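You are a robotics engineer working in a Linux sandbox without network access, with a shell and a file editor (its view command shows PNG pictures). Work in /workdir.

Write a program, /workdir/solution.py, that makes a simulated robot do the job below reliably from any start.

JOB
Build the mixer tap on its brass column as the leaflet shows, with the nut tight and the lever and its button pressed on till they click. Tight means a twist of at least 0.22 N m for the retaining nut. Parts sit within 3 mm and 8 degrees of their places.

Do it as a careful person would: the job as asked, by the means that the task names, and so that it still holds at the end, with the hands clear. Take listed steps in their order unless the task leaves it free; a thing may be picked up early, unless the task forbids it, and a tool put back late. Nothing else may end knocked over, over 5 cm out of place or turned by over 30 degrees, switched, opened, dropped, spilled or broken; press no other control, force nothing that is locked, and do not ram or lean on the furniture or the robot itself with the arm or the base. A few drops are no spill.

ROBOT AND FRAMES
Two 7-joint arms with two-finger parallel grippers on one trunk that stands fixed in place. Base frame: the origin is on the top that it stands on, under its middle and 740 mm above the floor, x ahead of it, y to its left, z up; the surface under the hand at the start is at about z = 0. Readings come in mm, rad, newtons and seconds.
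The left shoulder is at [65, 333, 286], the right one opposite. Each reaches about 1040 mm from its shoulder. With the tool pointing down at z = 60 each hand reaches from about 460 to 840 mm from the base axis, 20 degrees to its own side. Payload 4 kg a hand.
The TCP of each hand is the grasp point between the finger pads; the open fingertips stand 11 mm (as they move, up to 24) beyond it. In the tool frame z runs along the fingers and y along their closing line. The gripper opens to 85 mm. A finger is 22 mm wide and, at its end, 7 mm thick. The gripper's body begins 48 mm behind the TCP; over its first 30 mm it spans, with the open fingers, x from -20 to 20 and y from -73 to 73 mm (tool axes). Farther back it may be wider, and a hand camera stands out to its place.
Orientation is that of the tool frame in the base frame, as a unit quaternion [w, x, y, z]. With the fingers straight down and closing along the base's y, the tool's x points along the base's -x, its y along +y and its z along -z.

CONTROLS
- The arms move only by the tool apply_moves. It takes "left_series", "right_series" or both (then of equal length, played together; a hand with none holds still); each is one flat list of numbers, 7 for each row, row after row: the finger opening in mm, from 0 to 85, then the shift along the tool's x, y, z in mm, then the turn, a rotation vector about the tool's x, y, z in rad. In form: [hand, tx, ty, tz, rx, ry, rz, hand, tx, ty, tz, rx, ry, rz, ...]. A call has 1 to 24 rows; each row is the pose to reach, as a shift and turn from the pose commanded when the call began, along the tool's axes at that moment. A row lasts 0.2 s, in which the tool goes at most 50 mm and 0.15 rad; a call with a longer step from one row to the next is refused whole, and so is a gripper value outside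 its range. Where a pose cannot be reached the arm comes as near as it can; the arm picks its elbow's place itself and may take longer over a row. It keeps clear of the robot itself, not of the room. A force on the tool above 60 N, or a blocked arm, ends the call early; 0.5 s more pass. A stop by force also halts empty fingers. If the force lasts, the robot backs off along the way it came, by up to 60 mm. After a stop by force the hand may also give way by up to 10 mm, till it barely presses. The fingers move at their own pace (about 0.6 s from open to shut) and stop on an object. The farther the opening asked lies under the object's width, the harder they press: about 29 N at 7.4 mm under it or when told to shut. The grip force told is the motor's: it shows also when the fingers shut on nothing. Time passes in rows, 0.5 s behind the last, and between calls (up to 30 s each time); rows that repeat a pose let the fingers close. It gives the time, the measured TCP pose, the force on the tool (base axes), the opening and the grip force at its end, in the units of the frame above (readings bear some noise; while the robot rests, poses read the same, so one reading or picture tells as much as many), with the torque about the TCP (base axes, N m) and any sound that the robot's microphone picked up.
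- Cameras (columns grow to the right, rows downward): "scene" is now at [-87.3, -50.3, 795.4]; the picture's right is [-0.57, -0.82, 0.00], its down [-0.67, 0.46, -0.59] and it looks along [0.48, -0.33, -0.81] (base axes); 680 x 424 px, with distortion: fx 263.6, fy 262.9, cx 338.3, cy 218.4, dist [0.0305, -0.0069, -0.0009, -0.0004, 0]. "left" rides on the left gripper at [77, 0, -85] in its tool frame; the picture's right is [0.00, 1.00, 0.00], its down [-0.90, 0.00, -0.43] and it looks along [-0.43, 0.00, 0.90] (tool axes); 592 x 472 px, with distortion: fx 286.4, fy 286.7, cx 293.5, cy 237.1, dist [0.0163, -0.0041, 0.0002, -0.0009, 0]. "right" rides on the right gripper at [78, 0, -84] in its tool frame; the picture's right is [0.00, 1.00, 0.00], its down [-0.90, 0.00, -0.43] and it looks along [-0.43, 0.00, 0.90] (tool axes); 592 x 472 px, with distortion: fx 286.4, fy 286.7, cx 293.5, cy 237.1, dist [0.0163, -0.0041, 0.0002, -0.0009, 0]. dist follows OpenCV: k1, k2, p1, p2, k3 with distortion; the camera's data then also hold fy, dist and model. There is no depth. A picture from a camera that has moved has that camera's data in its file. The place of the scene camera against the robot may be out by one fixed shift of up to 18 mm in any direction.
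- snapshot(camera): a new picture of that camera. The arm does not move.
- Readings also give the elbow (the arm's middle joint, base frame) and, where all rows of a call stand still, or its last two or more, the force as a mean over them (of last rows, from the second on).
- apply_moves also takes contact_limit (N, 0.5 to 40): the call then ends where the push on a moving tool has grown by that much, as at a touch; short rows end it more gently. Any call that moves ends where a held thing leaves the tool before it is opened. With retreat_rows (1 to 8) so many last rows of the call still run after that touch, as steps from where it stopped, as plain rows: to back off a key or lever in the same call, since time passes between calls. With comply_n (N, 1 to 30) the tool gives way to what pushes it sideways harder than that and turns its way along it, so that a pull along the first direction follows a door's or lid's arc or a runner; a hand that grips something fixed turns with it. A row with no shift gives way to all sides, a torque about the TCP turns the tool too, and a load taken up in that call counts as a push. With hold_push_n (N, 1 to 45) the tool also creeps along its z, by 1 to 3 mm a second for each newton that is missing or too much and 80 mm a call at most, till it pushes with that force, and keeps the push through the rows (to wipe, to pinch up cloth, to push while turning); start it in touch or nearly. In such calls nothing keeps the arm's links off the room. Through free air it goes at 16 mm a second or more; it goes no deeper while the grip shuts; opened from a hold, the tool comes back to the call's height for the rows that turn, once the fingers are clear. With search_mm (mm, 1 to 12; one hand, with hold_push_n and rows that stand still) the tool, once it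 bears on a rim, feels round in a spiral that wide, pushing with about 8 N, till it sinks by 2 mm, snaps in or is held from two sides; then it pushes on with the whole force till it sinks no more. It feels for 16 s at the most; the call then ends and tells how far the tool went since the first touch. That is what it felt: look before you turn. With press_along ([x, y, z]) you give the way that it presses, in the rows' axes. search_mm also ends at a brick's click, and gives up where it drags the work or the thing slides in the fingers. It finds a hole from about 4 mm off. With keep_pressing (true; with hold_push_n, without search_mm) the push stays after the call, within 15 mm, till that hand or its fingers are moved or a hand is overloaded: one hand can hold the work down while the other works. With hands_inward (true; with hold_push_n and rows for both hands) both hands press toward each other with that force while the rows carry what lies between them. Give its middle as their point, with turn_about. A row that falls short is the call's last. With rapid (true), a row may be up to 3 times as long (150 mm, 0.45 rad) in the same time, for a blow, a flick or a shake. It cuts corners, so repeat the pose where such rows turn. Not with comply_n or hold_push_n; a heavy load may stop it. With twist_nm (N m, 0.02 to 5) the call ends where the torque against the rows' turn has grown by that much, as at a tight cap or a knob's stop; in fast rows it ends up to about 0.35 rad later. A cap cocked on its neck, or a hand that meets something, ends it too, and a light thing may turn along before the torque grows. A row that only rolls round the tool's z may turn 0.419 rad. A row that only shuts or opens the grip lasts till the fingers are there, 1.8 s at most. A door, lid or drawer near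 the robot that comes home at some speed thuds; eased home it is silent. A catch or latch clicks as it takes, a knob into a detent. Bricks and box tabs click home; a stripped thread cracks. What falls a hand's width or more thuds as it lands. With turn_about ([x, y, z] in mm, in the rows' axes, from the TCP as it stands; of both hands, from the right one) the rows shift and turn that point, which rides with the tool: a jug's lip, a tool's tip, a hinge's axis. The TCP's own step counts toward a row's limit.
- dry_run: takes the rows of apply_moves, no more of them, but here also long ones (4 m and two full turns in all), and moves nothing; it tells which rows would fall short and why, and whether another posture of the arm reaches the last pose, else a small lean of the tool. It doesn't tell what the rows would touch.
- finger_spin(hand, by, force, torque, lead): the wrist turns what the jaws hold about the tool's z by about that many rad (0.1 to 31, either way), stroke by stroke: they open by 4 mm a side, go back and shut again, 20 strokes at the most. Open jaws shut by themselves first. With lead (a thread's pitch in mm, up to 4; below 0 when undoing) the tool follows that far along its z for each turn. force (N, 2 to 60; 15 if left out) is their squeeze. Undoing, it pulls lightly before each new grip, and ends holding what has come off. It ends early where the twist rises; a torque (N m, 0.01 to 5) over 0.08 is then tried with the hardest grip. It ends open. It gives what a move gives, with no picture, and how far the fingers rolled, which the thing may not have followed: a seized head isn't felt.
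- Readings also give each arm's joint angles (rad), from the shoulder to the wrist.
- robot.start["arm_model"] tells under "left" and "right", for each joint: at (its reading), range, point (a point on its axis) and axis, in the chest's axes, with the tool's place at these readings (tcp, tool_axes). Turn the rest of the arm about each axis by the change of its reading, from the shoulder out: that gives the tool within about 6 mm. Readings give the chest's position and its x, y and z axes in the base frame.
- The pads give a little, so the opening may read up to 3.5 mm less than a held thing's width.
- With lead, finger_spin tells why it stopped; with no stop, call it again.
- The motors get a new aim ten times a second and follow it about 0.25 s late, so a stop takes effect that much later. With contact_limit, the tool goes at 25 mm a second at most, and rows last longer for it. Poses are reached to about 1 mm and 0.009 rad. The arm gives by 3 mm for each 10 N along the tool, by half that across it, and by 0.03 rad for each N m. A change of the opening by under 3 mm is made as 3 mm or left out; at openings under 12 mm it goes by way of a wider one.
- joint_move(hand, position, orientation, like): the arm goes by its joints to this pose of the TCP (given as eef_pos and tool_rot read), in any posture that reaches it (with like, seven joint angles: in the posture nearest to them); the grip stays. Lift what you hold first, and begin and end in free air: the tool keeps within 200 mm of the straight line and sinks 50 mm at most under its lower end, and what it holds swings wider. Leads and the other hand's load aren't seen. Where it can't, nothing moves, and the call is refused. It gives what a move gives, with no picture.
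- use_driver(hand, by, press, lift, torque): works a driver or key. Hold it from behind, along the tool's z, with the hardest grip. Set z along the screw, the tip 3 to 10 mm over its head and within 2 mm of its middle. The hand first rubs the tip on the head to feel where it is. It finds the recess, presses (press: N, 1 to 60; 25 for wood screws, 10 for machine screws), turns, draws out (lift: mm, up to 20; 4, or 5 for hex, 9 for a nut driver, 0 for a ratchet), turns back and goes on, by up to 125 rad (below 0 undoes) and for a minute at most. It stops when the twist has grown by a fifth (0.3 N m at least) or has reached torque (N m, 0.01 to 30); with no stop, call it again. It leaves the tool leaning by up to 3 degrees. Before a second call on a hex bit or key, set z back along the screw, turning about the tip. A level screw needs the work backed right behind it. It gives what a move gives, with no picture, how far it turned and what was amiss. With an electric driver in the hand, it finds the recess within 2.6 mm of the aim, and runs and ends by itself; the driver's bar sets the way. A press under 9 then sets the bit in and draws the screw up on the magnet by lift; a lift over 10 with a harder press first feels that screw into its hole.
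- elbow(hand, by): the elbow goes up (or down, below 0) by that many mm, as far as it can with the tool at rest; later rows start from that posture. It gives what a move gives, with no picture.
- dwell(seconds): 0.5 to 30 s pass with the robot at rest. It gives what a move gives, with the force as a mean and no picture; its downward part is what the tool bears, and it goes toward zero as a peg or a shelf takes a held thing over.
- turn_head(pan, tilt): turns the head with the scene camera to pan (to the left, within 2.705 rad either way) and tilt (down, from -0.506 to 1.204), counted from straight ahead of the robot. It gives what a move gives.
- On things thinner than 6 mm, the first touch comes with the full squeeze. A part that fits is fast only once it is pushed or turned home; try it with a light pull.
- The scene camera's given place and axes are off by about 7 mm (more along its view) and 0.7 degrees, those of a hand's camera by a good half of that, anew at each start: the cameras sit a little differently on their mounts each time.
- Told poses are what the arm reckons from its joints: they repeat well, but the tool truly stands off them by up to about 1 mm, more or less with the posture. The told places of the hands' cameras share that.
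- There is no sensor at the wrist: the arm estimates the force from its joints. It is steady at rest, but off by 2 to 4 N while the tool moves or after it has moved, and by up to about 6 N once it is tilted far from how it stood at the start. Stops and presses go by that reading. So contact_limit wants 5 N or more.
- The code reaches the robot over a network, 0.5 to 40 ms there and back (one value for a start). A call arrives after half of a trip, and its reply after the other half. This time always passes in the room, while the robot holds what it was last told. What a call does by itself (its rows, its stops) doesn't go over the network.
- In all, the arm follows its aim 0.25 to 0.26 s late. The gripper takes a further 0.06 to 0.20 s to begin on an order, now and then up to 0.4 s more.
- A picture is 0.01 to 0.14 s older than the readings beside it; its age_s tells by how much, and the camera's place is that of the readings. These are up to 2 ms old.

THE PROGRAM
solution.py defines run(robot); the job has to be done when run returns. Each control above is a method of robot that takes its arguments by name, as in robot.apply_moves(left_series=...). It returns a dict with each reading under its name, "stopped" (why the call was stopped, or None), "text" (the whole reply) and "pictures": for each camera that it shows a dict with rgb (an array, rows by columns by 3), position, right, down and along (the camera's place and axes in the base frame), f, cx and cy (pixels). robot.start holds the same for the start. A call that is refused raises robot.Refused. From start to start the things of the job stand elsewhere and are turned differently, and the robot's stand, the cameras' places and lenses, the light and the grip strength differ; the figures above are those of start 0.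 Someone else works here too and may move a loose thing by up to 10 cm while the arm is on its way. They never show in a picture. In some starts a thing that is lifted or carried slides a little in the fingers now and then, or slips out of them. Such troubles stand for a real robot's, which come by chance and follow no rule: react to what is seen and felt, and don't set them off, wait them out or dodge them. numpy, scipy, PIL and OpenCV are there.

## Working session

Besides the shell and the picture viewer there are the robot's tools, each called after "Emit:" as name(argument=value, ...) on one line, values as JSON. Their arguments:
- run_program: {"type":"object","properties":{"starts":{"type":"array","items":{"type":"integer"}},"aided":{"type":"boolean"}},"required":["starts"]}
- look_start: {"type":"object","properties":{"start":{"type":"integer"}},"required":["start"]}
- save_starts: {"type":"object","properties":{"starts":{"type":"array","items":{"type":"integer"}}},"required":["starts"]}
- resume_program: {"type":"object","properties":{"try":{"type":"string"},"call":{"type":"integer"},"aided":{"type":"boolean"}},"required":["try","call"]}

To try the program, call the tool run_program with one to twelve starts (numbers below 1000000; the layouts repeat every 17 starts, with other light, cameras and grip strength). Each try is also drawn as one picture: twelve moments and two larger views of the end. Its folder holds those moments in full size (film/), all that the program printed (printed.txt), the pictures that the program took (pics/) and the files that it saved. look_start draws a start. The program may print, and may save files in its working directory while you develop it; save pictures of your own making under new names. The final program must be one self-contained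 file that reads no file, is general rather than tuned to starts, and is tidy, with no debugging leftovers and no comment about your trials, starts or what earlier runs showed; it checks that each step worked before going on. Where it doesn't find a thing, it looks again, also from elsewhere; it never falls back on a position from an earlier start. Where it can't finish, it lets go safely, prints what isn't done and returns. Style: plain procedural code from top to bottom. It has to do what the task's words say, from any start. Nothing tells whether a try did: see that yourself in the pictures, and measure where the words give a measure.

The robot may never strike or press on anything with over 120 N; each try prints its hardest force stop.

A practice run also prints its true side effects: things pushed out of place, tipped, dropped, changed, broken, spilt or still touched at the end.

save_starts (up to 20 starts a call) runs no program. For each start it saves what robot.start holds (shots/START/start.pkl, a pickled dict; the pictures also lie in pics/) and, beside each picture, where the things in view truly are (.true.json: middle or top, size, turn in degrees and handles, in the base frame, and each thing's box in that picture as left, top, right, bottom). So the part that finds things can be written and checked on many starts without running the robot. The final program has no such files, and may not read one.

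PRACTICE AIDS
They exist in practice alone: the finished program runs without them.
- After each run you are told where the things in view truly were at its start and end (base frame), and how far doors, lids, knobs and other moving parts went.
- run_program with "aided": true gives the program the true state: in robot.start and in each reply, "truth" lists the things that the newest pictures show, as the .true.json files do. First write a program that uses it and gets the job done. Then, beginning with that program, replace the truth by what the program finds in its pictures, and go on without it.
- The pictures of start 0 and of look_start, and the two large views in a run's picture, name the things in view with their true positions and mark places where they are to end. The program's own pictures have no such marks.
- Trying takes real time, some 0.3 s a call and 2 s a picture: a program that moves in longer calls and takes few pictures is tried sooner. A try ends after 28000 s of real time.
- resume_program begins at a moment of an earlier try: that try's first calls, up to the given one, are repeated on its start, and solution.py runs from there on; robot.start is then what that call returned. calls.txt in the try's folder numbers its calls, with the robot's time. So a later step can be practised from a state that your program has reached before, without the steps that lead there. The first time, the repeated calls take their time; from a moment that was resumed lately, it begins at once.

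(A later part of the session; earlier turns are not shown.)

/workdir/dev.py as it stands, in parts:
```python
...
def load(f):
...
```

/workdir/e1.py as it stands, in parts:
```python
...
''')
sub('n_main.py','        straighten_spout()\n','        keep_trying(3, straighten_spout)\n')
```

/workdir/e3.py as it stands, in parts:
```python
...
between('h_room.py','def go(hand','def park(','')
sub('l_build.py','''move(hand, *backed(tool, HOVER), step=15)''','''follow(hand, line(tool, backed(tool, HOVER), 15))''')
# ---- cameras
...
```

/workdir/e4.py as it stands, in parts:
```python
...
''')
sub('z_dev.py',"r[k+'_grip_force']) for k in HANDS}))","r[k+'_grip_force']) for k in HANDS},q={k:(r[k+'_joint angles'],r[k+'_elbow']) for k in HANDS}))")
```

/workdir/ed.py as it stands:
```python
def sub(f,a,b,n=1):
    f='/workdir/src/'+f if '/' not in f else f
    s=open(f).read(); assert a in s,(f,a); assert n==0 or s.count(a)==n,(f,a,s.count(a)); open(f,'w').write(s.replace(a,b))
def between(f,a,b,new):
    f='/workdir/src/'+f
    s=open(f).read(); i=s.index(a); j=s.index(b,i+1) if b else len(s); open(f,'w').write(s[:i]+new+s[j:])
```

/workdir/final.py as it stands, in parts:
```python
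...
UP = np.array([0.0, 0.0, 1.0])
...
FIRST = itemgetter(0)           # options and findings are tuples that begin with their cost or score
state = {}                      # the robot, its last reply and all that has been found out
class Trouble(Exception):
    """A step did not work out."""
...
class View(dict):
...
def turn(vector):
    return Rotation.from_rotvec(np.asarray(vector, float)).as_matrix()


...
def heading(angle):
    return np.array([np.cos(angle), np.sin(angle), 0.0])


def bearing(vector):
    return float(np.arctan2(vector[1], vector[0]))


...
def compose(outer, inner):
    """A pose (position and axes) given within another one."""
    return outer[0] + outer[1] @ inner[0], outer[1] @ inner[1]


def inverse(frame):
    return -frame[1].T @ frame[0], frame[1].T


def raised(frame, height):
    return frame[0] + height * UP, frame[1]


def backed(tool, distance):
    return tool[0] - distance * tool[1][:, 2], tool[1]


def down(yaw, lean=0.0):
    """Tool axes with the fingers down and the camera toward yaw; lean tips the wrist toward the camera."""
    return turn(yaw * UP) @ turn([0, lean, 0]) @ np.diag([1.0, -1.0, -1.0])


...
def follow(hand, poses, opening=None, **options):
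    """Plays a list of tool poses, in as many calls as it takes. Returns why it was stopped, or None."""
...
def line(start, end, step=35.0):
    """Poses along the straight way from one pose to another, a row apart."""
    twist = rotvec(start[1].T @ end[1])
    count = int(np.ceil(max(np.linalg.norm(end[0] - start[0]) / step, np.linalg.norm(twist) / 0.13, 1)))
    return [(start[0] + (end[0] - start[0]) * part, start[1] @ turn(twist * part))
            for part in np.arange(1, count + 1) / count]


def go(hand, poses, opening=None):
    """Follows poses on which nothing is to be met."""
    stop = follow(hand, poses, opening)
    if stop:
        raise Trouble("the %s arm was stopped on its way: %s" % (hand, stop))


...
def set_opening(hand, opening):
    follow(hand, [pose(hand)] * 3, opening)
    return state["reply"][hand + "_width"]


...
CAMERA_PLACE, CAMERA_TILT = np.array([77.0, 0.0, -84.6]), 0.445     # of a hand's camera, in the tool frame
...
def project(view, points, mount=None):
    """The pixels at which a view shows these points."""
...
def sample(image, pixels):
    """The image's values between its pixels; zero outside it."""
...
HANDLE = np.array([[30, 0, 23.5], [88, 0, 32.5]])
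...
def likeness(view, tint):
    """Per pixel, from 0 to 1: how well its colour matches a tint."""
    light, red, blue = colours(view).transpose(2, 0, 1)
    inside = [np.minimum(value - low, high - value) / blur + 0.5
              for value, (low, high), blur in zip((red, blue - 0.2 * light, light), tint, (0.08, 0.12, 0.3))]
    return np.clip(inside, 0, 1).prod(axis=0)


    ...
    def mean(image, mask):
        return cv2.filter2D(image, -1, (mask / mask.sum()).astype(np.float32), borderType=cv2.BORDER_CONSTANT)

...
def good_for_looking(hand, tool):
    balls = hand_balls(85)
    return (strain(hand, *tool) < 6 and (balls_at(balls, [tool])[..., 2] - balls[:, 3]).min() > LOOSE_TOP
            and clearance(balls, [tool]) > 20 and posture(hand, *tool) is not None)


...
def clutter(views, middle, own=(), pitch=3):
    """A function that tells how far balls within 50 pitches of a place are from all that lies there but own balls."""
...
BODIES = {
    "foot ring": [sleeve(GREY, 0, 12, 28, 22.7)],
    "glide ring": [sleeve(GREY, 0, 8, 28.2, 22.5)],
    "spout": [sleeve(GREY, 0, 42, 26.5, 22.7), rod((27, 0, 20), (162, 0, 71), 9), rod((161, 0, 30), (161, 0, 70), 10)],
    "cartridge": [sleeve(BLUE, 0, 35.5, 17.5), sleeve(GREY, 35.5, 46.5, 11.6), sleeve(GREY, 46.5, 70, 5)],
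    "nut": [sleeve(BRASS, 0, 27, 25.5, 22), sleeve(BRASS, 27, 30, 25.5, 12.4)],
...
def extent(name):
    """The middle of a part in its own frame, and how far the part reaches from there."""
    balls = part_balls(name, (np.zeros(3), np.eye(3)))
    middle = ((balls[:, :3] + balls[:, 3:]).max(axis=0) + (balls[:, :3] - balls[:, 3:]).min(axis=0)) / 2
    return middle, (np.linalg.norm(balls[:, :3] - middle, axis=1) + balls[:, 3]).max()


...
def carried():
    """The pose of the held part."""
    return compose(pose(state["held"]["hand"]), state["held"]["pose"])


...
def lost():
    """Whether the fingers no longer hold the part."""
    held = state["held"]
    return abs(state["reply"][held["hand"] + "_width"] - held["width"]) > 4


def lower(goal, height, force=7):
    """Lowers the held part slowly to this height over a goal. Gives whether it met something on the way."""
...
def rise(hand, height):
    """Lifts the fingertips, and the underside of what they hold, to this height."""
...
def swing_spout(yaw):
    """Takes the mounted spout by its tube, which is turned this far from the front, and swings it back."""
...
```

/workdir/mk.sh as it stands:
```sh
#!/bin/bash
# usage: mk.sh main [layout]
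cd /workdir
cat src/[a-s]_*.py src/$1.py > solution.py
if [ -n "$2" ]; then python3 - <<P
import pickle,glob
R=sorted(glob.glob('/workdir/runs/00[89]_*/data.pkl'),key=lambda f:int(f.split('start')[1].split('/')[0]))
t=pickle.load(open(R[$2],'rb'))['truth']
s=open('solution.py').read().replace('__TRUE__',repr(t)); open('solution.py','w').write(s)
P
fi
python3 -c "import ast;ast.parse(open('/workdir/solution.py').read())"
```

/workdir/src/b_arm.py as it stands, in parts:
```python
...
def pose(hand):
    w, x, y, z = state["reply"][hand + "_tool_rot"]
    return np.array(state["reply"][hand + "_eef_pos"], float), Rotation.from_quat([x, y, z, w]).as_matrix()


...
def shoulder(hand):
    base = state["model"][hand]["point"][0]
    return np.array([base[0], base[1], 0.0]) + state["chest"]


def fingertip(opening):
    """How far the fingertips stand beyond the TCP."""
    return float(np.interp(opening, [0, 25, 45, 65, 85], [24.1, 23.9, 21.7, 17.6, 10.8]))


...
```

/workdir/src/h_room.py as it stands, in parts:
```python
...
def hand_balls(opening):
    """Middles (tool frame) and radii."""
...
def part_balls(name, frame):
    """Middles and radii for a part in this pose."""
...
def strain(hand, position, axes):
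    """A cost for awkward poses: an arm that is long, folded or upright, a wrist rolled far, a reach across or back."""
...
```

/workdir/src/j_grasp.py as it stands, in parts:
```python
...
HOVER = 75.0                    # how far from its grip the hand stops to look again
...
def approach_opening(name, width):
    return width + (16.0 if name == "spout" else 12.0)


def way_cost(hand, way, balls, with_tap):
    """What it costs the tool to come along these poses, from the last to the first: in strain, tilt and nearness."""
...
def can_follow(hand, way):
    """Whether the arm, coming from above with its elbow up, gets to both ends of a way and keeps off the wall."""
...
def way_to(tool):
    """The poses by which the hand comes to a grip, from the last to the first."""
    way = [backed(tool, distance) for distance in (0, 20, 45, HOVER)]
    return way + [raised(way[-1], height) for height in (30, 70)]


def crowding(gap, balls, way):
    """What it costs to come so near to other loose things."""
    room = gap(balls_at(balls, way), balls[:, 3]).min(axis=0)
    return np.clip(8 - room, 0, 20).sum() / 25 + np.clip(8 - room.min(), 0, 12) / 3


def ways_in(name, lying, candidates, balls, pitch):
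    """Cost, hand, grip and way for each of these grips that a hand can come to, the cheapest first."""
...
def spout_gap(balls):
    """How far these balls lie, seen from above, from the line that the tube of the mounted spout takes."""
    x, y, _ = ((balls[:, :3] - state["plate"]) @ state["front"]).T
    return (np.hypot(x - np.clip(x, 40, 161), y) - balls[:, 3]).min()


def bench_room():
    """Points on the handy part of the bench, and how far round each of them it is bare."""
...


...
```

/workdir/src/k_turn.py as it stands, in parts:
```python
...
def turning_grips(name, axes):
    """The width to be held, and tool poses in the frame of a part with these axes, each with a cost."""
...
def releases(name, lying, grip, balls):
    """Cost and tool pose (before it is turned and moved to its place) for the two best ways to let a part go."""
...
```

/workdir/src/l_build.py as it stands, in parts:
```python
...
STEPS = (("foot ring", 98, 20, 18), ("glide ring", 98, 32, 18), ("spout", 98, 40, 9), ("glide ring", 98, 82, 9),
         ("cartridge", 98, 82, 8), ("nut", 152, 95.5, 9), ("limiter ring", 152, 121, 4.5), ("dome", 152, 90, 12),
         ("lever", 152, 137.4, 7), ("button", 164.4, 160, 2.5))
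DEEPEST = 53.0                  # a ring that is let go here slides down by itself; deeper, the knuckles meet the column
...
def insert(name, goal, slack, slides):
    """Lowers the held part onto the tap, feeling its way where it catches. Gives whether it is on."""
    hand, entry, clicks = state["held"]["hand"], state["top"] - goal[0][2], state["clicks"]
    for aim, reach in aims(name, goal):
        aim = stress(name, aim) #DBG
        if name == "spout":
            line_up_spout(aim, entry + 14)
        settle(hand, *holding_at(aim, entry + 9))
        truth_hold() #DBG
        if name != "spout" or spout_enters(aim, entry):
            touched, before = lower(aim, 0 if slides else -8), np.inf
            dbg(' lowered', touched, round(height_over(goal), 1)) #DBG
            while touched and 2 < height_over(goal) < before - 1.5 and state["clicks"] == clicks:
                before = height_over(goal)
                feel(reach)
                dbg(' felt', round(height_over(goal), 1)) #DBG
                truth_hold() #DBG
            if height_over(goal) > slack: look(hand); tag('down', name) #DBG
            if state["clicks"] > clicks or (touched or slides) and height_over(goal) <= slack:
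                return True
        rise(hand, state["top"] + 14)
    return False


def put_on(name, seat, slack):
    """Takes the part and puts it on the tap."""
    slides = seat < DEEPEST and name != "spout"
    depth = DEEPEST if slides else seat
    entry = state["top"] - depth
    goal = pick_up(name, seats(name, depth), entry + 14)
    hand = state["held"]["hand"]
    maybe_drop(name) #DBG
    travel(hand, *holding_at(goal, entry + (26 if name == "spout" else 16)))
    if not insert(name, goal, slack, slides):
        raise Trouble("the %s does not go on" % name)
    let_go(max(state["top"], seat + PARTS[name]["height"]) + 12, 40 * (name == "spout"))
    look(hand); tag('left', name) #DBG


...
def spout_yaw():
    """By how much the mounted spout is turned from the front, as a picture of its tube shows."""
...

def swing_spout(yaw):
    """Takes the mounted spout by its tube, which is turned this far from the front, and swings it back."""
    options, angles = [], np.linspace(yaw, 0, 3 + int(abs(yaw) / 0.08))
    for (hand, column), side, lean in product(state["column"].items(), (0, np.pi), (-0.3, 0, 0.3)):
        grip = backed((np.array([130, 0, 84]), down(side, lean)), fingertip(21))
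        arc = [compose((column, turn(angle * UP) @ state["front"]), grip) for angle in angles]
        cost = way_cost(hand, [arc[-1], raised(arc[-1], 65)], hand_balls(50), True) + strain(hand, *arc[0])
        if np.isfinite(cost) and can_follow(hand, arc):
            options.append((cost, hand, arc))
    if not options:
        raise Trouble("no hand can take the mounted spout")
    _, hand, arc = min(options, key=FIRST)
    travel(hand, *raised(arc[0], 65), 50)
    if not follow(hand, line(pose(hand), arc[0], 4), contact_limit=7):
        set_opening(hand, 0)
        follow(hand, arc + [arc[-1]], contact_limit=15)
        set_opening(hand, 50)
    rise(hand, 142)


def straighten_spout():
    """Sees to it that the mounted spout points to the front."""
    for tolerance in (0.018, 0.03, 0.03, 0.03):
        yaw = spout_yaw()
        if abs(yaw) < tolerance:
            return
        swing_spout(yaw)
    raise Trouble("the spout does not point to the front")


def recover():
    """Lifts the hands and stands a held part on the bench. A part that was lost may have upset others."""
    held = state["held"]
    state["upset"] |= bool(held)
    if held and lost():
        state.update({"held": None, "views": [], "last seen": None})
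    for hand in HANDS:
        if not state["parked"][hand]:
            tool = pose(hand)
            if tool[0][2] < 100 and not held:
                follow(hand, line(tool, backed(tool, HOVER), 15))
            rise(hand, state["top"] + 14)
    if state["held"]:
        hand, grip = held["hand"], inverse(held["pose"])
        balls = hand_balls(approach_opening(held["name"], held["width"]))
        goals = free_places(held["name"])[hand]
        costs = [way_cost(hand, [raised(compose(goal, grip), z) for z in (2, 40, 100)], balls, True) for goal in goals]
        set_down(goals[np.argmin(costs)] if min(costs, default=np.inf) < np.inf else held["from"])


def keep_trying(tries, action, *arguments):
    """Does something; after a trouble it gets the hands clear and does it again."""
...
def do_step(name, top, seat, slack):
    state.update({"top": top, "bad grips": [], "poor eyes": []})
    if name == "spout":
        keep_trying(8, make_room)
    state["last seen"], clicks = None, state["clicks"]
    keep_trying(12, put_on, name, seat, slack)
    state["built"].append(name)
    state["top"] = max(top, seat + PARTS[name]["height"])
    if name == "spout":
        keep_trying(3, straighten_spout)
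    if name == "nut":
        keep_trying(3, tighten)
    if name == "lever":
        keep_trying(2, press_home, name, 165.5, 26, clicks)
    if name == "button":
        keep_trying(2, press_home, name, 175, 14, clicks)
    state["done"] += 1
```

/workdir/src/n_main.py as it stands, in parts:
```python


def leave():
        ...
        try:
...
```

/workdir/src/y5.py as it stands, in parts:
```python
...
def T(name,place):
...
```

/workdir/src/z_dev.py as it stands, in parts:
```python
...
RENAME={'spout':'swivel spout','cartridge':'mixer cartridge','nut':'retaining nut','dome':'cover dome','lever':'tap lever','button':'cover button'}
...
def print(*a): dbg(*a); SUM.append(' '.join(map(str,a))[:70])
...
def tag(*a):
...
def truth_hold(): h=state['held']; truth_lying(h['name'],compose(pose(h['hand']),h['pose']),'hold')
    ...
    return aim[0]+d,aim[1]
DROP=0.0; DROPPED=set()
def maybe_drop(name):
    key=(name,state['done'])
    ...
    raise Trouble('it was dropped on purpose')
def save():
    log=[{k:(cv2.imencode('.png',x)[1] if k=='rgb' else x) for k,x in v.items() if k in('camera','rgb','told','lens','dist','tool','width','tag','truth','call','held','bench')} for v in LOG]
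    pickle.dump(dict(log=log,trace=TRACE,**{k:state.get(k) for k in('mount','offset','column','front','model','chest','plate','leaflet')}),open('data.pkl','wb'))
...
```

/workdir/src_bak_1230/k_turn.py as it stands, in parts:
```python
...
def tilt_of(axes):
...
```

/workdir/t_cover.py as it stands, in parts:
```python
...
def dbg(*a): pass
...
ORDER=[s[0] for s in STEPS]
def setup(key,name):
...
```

```bash
cd /workdir && python - <<'E'
from ed import *
between('k_turn.py','def choose_turn','def turn_up','''def landing(hand, tool, spots, balls, gap):
    """Cost and tool pose for the handiest of these spots at which to let a part go with the tool tilted like this."""
    ends = [(more + abs(np.hypot(*(place - shoulder(hand))[:2]) - 380) / 80, compose((place, turn(yaw * UP)), tool))
            for (more, place), yaw in product(spots, np.arange(12) * np.pi / 6)]
    ends = [(cost + way_cost(hand, way_to(end), balls, True), end) for cost, end in ends
            if strain(hand, *raised(end, 200)) < 20]
    reached = ((cost + crowding(gap, balls, way_to(end)), end) for cost, end in sorted(ends, key=FIRST)
               if cost < np.inf and can_follow(hand, [end, raised(end, 200)]))
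    return min(islice(reached, 15), key=FIRST, default=(np.inf, tool))


def choose_turn(name, lying):
    """The width, hand, grip and goal by which a fallen part comes nearest to upright."""
    width, candidates = turning_grips(name, lying[1])
    balls = hand_balls(approach_opening(name, width))
    points, room = bench_room()
    gap = clutter(state["views"], points.mean(axis=(0, 1)), part_balls(name, lying), 12)
    spots = [(max(extent(name)[1] + 50 - spare, 0) / 8, place * [1, 1, 0])
             for place, spare in zip(points[::5, ::5].reshape(-1, 3), room[::5, ::5].ravel())
             if spout_gap(np.array([[*place, 0]])) > extent(name)[1] + 45 or name == "spout"]
    spots = sorted(spots, key=FIRST)[:60]
    options = [(cost + more, hand, grip, way, tool)
               for cost, hand, grip, way in ways_in(name, lying, candidates, balls, 6)
               for more, tool in releases(name, lying, grip, balls)]
    best, tried = (np.inf, None), set()
    for cost, hand, grip, way, tool in sorted(options, key=FIRST):
        if cost + 4 * tilt_of(-tool[1]) > best[0] or (hand, *tool[1][2]) in tried or len(tried) > 15:
            continue
        if can_follow(hand, [way[0], raised(way[3], 110)]):
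            tried.add((hand, *tool[1][2]))
            more, end = landing(hand, tool, spots, balls, gap)
            best = min(best, (cost + more, (width, hand, grip, compose(end, inverse(grip)))), key=FIRST)
    dbg(' turn cost', round(best[0], 1), len(options), len(tried)) #DBG
    if best[1] is None:
        raise Trouble("no hand can take the %s where it has fallen" % name)
    return best[1]


''')
E
export OMP_NUM_THREADS=1; python t_cover.py one; for f in runs/041*/data.pkl; do python - "$f" <<'E'
import pickle,sys; d=pickle.load(open(sys.argv[1],'rb')); print(sys.argv[1],d['plate'].round(),list(d['column']))
E
done
```

```text
button [287 -81] right from 3.14 to 1.57 leans 0.59 0.98 [ 404. -121.    9.] 3.3
runs/041_start1006/data.pkl [ 385. -485.    0.] ['right']
runs/041_start1019/data.pkl [385. -35.   0.] ['left', 'right']
runs/041_start2000/data.pkl [385.  65.   0.] ['left', 'right']
runs/041_start2001/data.pkl [386. -35.   0.] ['left', 'right']
runs/041_start2002/data.pkl [ 385. -434.    0.] ['right']
runs/041_start2003/data.pkl [ 385. -536.    0.] ['right']
runs/041_start2004/data.pkl [ 385. -385.    0.] ['right']
runs/041_start2005/data.pkl [385. -36.   0.] ['left', 'right']
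runs/041_start2006/data.pkl [ 385. -385.    0.] ['right']
runs/041_start2007/data.pkl [335. 116.   0.] ['left', 'right']
runs/041_start2008/data.pkl [ 385. -134.    0.] ['left', 'right']
runs/041_start2009/data.pkl [ 385. -486.    0.] ['right']
```

```bash
cd /workdir && export OMP_NUM_THREADS=1; (timeout 560 python t_cover.py 41_2000,41_2007,41_2008 2 2 > v/c1.txt 2>&1 &) ; timeout 560 python t_cover.py 41_1019,41_2003,41_2004 3 2 > v/c2.txt 2>&1; sleep 10; cat v/c1.txt v/c2.txt
```

```text
== 41_1019 [385. -35.   0.] ['left', 'right']
button [0.  1.6 0. ] [ 298. -311.] 4.4 still
== 41_2003 [ 385. -536.    0.] ['right']
button [0.  1.6 0. ] [ 263. -270.] 2.5 still
lever [1.6 0.  0. ] [ 223. -416.] 1.9 NONE 0.1
cartridge [0.  1.6 0. ] [ 260. -372.] 3.1 still
dome [0.  1.6 0. ] [ 249. -370.] 4.3 still
== 41_2004 [ 385. -385.    0.] ['right']
66 none 1 still 4 time 2.5527707209953894 8.335384845733643
```

```bash
cd /workdir && cat v/c1.txt; cat > solution.py <<'E'
import numpy as np
from scipy.spatial.transform import Rotation
def show(r):
    t=[(x['name'],x['centre'],x['tilt']) for x in r.get('truth') or [] if 'glide' in x['name'] and x['centre'][2]>20]
    print(r['t'],r['left_eef_pos'],r['left_contact_force'],r['left_width'],r['left_grip_force'],str(r['stopped'])[:60],r.get('heard'),t)
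def run(robot):
    r=robot.start; show(r)
    w,x,y,z=r['left_tool_rot']; A=Rotation.from_quat([x,y,z,w]).as_matrix(); print(np.round(A,2).tolist())
    robot.snapshot(camera='left')
    for k in range(9):
        rows=[]
        for i in range(1,4): rows+=[0.0,*(A.T@[0,0,-1.7*i]).tolist(),0.,0.,0.]
        r=robot.apply_moves(left_series=rows,contact_limit=7); show(r)
        if r['stopped']: break
    robot.snapshot(camera='left')
    raise RuntimeError('end of the probe')
E
```

```text
== 41_2000 [385.  65.   0.] ['left', 'right']
button [0.  1.6 0. ] [265. 377.] 3.7 still
== 41_2007 [335. 116.   0.] ['left', 'right']
lever [0.  3.1 0. ] [ 400. -218.] 1.2 still
== 41_2008 [ 385. -134.    0.] ['left', 'right']
button [0.  1.6 0. ] [ 254. -379.] 3.0 still
66 none 0 still 3 time 2.7150288422902427 9.259875774383545
```

Emit:
resume_program(try="044_start5009", call=166, aided=true)

```text
start 5009: the program crashed; ended at 254 s after 8 calls; force stops 0; side effects: none; picture: runs/046_start5009/film.png
truly, at the start (base frame, mm): foot ring middle [40.0, 201.0, 6.0], turned 50.0 degrees; glide ring middle [223.0, 342.0, 4.0], turned -113.0 degrees; swivel spout middle [256.0, 472.0, 28.0], turned 119.0 degrees; glide ring middle [106.0, 5.0, 4.0], turned 67.0 degrees; mixer cartridge middle [283.0, 222.0, 35.0], turned 72.0 degrees; cover dome middle [298.0, -397.0, 22.0], turned -87.0 degrees; retaining nut middle [275.0, 13.0, 15.0], turned 58.0 degrees; tap lever middle [401.0, -131.0, 17.0], turned 151.0 degrees; cover button middle [309.0, -195.0, 8.0], turned 25.0 degrees; spout rest middle [395.0, 338.0, 23.0], turned 0.0 degrees; leaflet middle [599.0, 145.0, 133.0], turned -86.0 degrees; filter cartridge middle [285.0, 635.0, 48.0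], turned 25.0 degrees
truly, at the end (base frame, mm): foot ring middle [385.0, 65.0, 26.0], turned 30.0 degrees; glide ring middle [223.0, 342.0, 4.0], turned -113.0 degrees; swivel spout middle [256.0, 472.0, 28.0], turned 119.0 degrees; glide ring middle [385.0, 65.0, 36.0], turned 10.0 degrees; mixer cartridge middle [283.0, 222.0, 35.0], turned 72.0 degrees; cover dome middle [298.0, -397.0, 22.0], turned -87.0 degrees; retaining nut middle [275.0, 13.0, 15.0], turned 58.0 degrees; tap lever middle [401.0, -131.0, 17.0], turned 151.0 degrees; cover button middle [309.0, -195.0, 8.0], turned 25.0 degrees; leaflet middle [599.0, 145.0, 133.0], turned -86.0 degrees; spout rest middle [395.0, 338.0, 23.0], turned 0.0 degrees
247.2 [385.5, 64.3, 128.5] [-0.4, -0.9, -0.4] 56.6 41.0 None None [('glide ring', [385.0, 65.0, 111.0], 0)]
[[0.79, -0.61, -0.07], [-0.61, -0.79, 0.07], [-0.1, -0.01, -1.0]]
248.3 [385.5, 64.4, 122.8] [-1.0, -0.3, 0.4] 56.6 40.5 None None [('glide ring', [385.0, 65.0, 105.0], 0)]
249.4 [385.7, 64.5, 117.0] [-0.9, -0.8, -0.7] 56.6 40.7 None None [('glide ring', [385.0, 65.0, 100.0], 0)]
250.6 [385.5, 64.7, 112.7] [-0.6, -0.7, -0.2] 56.6 40.9 None None [('glide ring', [385.0, 65.0, 95.0], 0)]
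251.7 [385.2, 64.9, 107.6] [-0.4, 0.0, -0.7] 56.6 41.0 None None [('glide ring', [385.0, 65.0, 90.0], 0)]
252.8 [385.2, 64.7, 102.5] [0.9, -0.3, -0.2] 56.6 40.9 None None [('glide ring', [385.0, 65.0, 85.0], 0)]
253.8 [385.5, 64.4, 97.2] [0.5, 0.8, 1.4] 44.1 24.6 stopped in row 3 (left hand): the held thing left the tool;  None [('glide ring', [385.0, 65.0, 36.0], 0)]
Traceback (most recent call last):
  File "solution.py", line 16, in run
    raise RuntimeError('end of the probe')
RuntimeError: end of the probe
```

```bash
cd /workdir && cat > t_sw.py <<'E'
__name__='x'
exec(open('t_cover.py').read())
class Got(Exception): pass
def travel(hand,p,A,o): raise Got(hand,np.round(A[:,2],2))
for key in '41_1006,41_1019,41_2000,41_2002,41_2003,41_2004,41_2007,41_2008'.split(','):
    setup(key,None); out=[]
    for built,top in ((ORDER[:3],98),(ORDER,175)):
        state['built']=built; state['top']=top
        for yaw in (-0.3,-0.03,0.03,0.3):
            try: swing_spout(yaw)
            except Got as g: out.append('%s%s'%(g.args[0][0],g.args[1][:2]))
            except Trouble: out.append('NONE')
    print(key,np.round(state['plate'][:2]),*out)
E
OMP_NUM_THREADS=1 python t_sw.py; for l in $(seq 0 16); do python - $l <<'E'
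import pickle,sys,numpy as np; C=pickle.load(open('/workdir/cal.pkl','rb')); print(sys.argv[1],np.round(list(C[int(sys.argv[1])].values())[0][0][:2]),end='; ')
E
done
```

```text
41_1006 [ 385. -485.] r[0. 0.] r[0. 0.] r[0. 0.] r[0. 0.] r[0. 0.] r[0. 0.] r[0. 0.] r[0. 0.]
41_1019 [385. -35.] r[0. 0.] r[0. 0.] r[0. 0.] r[0. 0.] r[0. 0.] r[0. 0.] r[0. 0.] r[0. 0.]
41_2000 [385.  65.] l[0. 0.] l[0. 0.] l[0. 0.] l[0. 0.] l[0. 0.] l[0. 0.] l[0. 0.] l[0. 0.]
41_2002 [ 385. -434.] r[-0.28  0.09] r[-0.3   0.01] r[-0.3  -0.01] r[-0.28 -0.09] NONE NONE r[0. 0.] r[0. 0.]
41_2003 [ 385. -536.] r[0. 0.] r[0. 0.] r[0. 0.] r[0. 0.] r[0. 0.] r[0. 0.] r[0. 0.] r[0. 0.]
41_2004 [ 385. -385.] r[-0.28  0.09] r[-0.3   0.01] r[-0.3  -0.01] r[-0.28 -0.09] NONE NONE NONE NONE
41_2007 [335. 116.] l[0. 0.] l[0. 0.] l[0. 0.] l[0. 0.] l[0. 0.] l[0. 0.] l[0. 0.] l[0. 0.]
41_2008 [ 385. -134.] r[0. 0.] r[0. 0.] r[0. 0.] r[0. 0.] r[0. 0.] r[0. 0.] r[0. 0.] r[0. 0.]
0 [ 384. -384.]; 1 [334. 115.]; 2 [ 385. -135.]; 3 [ 386. -484.]; 4 [385. -37.]; 5 [ 384. -436.]; 6 [385.  65.]; 7 [385.  66.]; 8 [ 384. -435.]; 9 [ 384. -536.]; 10 [ 385. -386.]; 11 [386.  64.]; 12 [384. -35.]; 13 [ 385. -436.]; 14 [ 385. -537.]; 15 [ 384. -385.]; 16 [385. -36.]; 
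```

```bash
cd /workdir && python - <<'E'
from ed import *
between('l_build.py','def swing_spout','def recover','''def swing_spout(yaw):
    """Takes the mounted spout by its tube, which is turned this far from the front, and swings it back."""
    options, angles = [], np.linspace(yaw, 0, 3 + int(abs(yaw) / 0.08))
    for (hand, column), side, lean, roll in product(state["column"].items(), (0, np.pi), (-0.3, 0, 0.3),
                                                    np.arange(-0.8, 0.81, 0.2)):
        grip = backed((np.array([130, 0, 95]), turn([roll, 0, 0]) @ down(side, lean)), fingertip(21) - 11)
        arc = [compose((column, turn(angle * UP) @ state["front"]), grip) for angle in angles]
        cost = way_cost(hand, way_to(arc[-1]), hand_balls(50), True) + strain(hand, *arc[0])
        if np.isfinite(cost) and can_follow(hand, arc):
            options.append((cost, hand, arc))
    if not options:
        raise Trouble("no hand can take the mounted spout")
    _, hand, arc = min(options, key=FIRST)
    travel(hand, *backed(arc[0], HOVER), 50)
    if not follow(hand, line(pose(hand), arc[0], 4), contact_limit=7):
        set_opening(hand, 0)
        follow(hand, arc + [arc[-1]], contact_limit=15)
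        set_opening(hand, 50)
    go(hand, line(pose(hand), backed(pose(hand), 50), 12))
    rise(hand, 142)


def straighten_spout(tolerance):
    """Sees to it that the mounted spout points to the front."""
    for _ in range(4):
        yaw = spout_yaw()
        if abs(yaw) < tolerance:
            return
        swing_spout(yaw)
        tolerance = 0.03
    raise Trouble("the spout does not point to the front")


def sits_on_tap(name, seat):
    """Whether a picture from the side shows the part's colour where the part would cover the tap."""
    tint, low, high, outer, inner = BODIES[name][-(name == "button")]
    middle, options = state["plate"] + seat * UP + 0.4 * low + 0.6 * high, []
    for hand, aside in product(state["column"], (-1.9, -1.6, -1.3, -1, 1, 1.3, 1.6, 1.9)):
        yaw = bearing(state["front"][:, 0]) + aside
        tool = (middle + 175 * (heading(yaw) + UP) - down(yaw, 0.45) @ CAMERA_PLACE, down(yaw, 0.45))
        if good_for_looking(hand, tool):
            options.append((strain(hand, *tool), hand, yaw, tool))
    for _, hand, yaw, tool in sorted(options, key=FIRST):
        view = look_from(hand, tool)
        if view:
            tag('sits', name) #DBG
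            points = [middle + (inner if inner > 0 else outer) * heading(yaw + a) for a in np.linspace(-0.6, 0.6, 9)]
            if name == "lever":
                points = state["plate"] + seat * UP + np.linspace(*HANDLE, 12)[5:] @ state["front"].T
            view['held'] = dict(points=np.array(points)); dbg(' sits', name, round(float(sample(likeness(view, tint), project(view, points)).mean()), 2)) #DBG
            return sample(likeness(view, tint), project(view, points)).mean() > 0.5
    raise Trouble("the tap cannot be seen from the side")


''')
sub('l_build.py','keep_trying(3, straighten_spout)','keep_trying(3, straighten_spout, 0.02)')
sub('n_main.py','keep_trying(3, straighten_spout)','keep_trying(3, straighten_spout, 0.027)')
sub('l_build.py','''    if held and lost():
        state.update({"held": None, "views": [], "last seen": None})
''','''    if held and lost():
        state["lost over tap"] = np.hypot(*(carried()[0] - state["plate"])[:2]) < 40
        state.update({"held": None, "views": [], "last seen": None})
        set_opening(held["hand"], approach_opening(held["name"], held["width"]))
''')
sub('l_build.py','''    slides = seat < DEEPEST''','''    if state["lost over tap"] and sits_on_tap(name, seat):
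        return
    slides = seat < DEEPEST''')
sub('l_build.py','''state.update({"top": top, "bad grips": [], "poor eyes": []})''','''state.update({"top": top, "bad grips": [], "poor eyes": [], "lost over tap": False})''')
sub('l_build.py','''    keep_trying(12, put_on, name, seat, slack)
''','''    if PROBE: sits_on_tap(name, seat) #DBG
    keep_trying(12, put_on, name, seat, slack)
    if PROBE: sits_on_tap(name, seat) #DBG
''')
sub('z_dev.py','DROP=0.0;','PROBE=1\nDROP=0.0;')
E
OMP_NUM_THREADS=1 python t_sw.py; cat > t_sit.py <<'E'
__name__='x'
exec(open('t_cover.py').read())
class Got(Exception): pass
def look_from(hand,tool): raise Got(hand,np.degrees(bearing(tool[1][:,0])),tool[0][2])
for key in '41_1006,41_1019,41_2000,41_2002,41_2003,41_2004,41_2007,41_2008'.split(','):
    setup(key,None); out=[]
    for i,(name,top,seat,_) in enumerate(STEPS):
        state['built']=ORDER[:i]; state['top']=top
        try: sits_on_tap(name,seat)
        except Got as g: out.append('%s%.0f@%.0f'%(g.args[0][0],g.args[1],g.args[2]))
        except Trouble: out.append('NONE')
    print(key,np.round(state['plate'][:2]),*out)
E
OMP_NUM_THREADS=1 python t_sit.py
```

```text
41_1006 [ 385. -485.] r[-0.28  0.09] r[-0.3   0.01] r[-0.3  -0.01] r[-0.28 -0.09] r[0.06 0.19] r[0.01 0.2 ] r[-0.01  0.2 ] r[-0.06  0.19]
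41_1019 [385. -35.] r[0. 0.] r[0. 0.] r[-0.  0.] r[-0.  0.] r[0. 0.] r[0. 0.] r[-0.  0.] r[-0.  0.]
41_2000 [385.  65.] l[0. 0.] l[0. 0.] l[-0.  0.] l[-0.  0.] l[0. 0.] l[0. 0.] l[-0.  0.] l[-0.  0.]
41_2002 [ 385. -434.] r[-0.28  0.09] r[-0.3   0.01] r[-0.3  -0.01] r[-0.28 -0.09] r[0.11 0.37] r[0.01 0.2 ] r[-0.01  0.2 ] r[-0.06  0.19]
41_2003 [ 385. -536.] r[0. 0.] r[0. 0.] r[-0.  0.] r[-0.  0.] r[0. 0.] r[0. 0.] r[-0.  0.] r[-0.  0.]
41_2004 [ 385. -385.] r[-0.28  0.09] r[-0.3   0.01] r[-0.3  -0.01] r[-0.28 -0.09] r[0.21 0.69] r[0.01 0.39] r[-0.01  0.39] r[-0.12  0.37]
41_2007 [335. 116.] l[-0.28  0.09] l[-0.3   0.01] l[-0.3  -0.01] l[-0.28 -0.09] l[0.06 0.19] l[0.01 0.2 ] l[-0.01  0.2 ] l[-0.06  0.19]
41_2008 [ 385. -134.] r[0. 0.] r[0. 0.] r[-0.  0.] r[-0.  0.] r[0. 0.] r[0. 0.] r[-0.  0.] r[-0.  0.]
41_1006 [ 385. -485.] r-71@160 r-71@169 r-71@198 r-88@219 r-88@236 r-88@244 r-88@259 r-88@245 r-88@287 r-106@303
41_1019 [385. -35.] r-71@160 r-71@169 r-71@198 r-71@219 r-71@236 r-71@244 r-71@259 r-71@245 r-71@287 r-71@303
41_2000 [385.  65.] l-106@160 l-106@169 l-123@198 l-123@219 l-123@236 l-123@244 l-123@259 l-123@245 l-123@287 l71@303
41_2002 [ 385. -434.] r-71@160 r-71@169 r-71@198 r-71@219 r-71@236 r-71@244 r-71@259 r-71@245 r-88@287 r-88@303
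41_2003 [ 385. -536.] r-88@160 r-88@169 r-88@198 r-105@219 r-105@236 r-105@244 r-105@259 r-105@245 r-105@287 r-123@303
41_2004 [ 385. -385.] r-71@160 r-71@169 r-71@198 r-71@219 r-71@236 r-71@244 r-71@259 r-71@245 r-71@287 r-71@303
41_2007 [335. 116.] l-71@160 l-71@169 l-88@198 l-88@219 l-88@236 l-88@244 l-105@259 l-88@245 l-105@287 l-105@303
41_2008 [ 385. -134.] r88@160 r88@169 r88@198 r88@219 r106@236 r106@244 r106@259 r106@245 r106@287 r106@303
```

```bash
cd /workdir && python - <<'E'
from ed import *
sub('l_build.py','''        truth_hold() #DBG
        if name != "spout" or spout_enters''','''        truth_hold(); maybe_drop_in(name, aim, entry) #DBG
        if name != "spout" or spout_enters''')
sub('z_dev.py','def save():','''DROPIN=0.3
def maybe_drop_in(name,aim,entry):
    key=('in',state['done'])
    if key in DROPPED or RNG.random()>=DROPIN: DROPPED.add(key); return
    DROPPED.add(key); h=state['held']['hand']; z=RNG.uniform(max(entry-22,3),entry+9)
    if lower(aim,z): return
    dbg('DROPIN',name,'over top',round(z-entry,1),'call',CALLS[0])
    follow(h,[pose(h)]*2,state['held']['width']+8); follow(h,[pose(h)]*2,state['held']['width']+5); state['held']['width0']=state['held']['width']; state['reply'][h+'_width']=0
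    raise Trouble('it was dropped on purpose')
def save():''')
sub('l_build.py','''    state["done"] += 1''','''    dbg(' T built', [(t['name'], t['centre'], t['tilt']) for t in state.get('snap truth') or [] if t['name'] == RENAME.get(name, name)]) #DBG
    state["done"] += 1''')
E
./mk.sh z_dev; grep -n "^DROP\|^PROBE" solution.py
```

```text
2237:PROBE=1
2238:DROP=0.0; DROPPED=set()
2251:DROPIN=0.3
```

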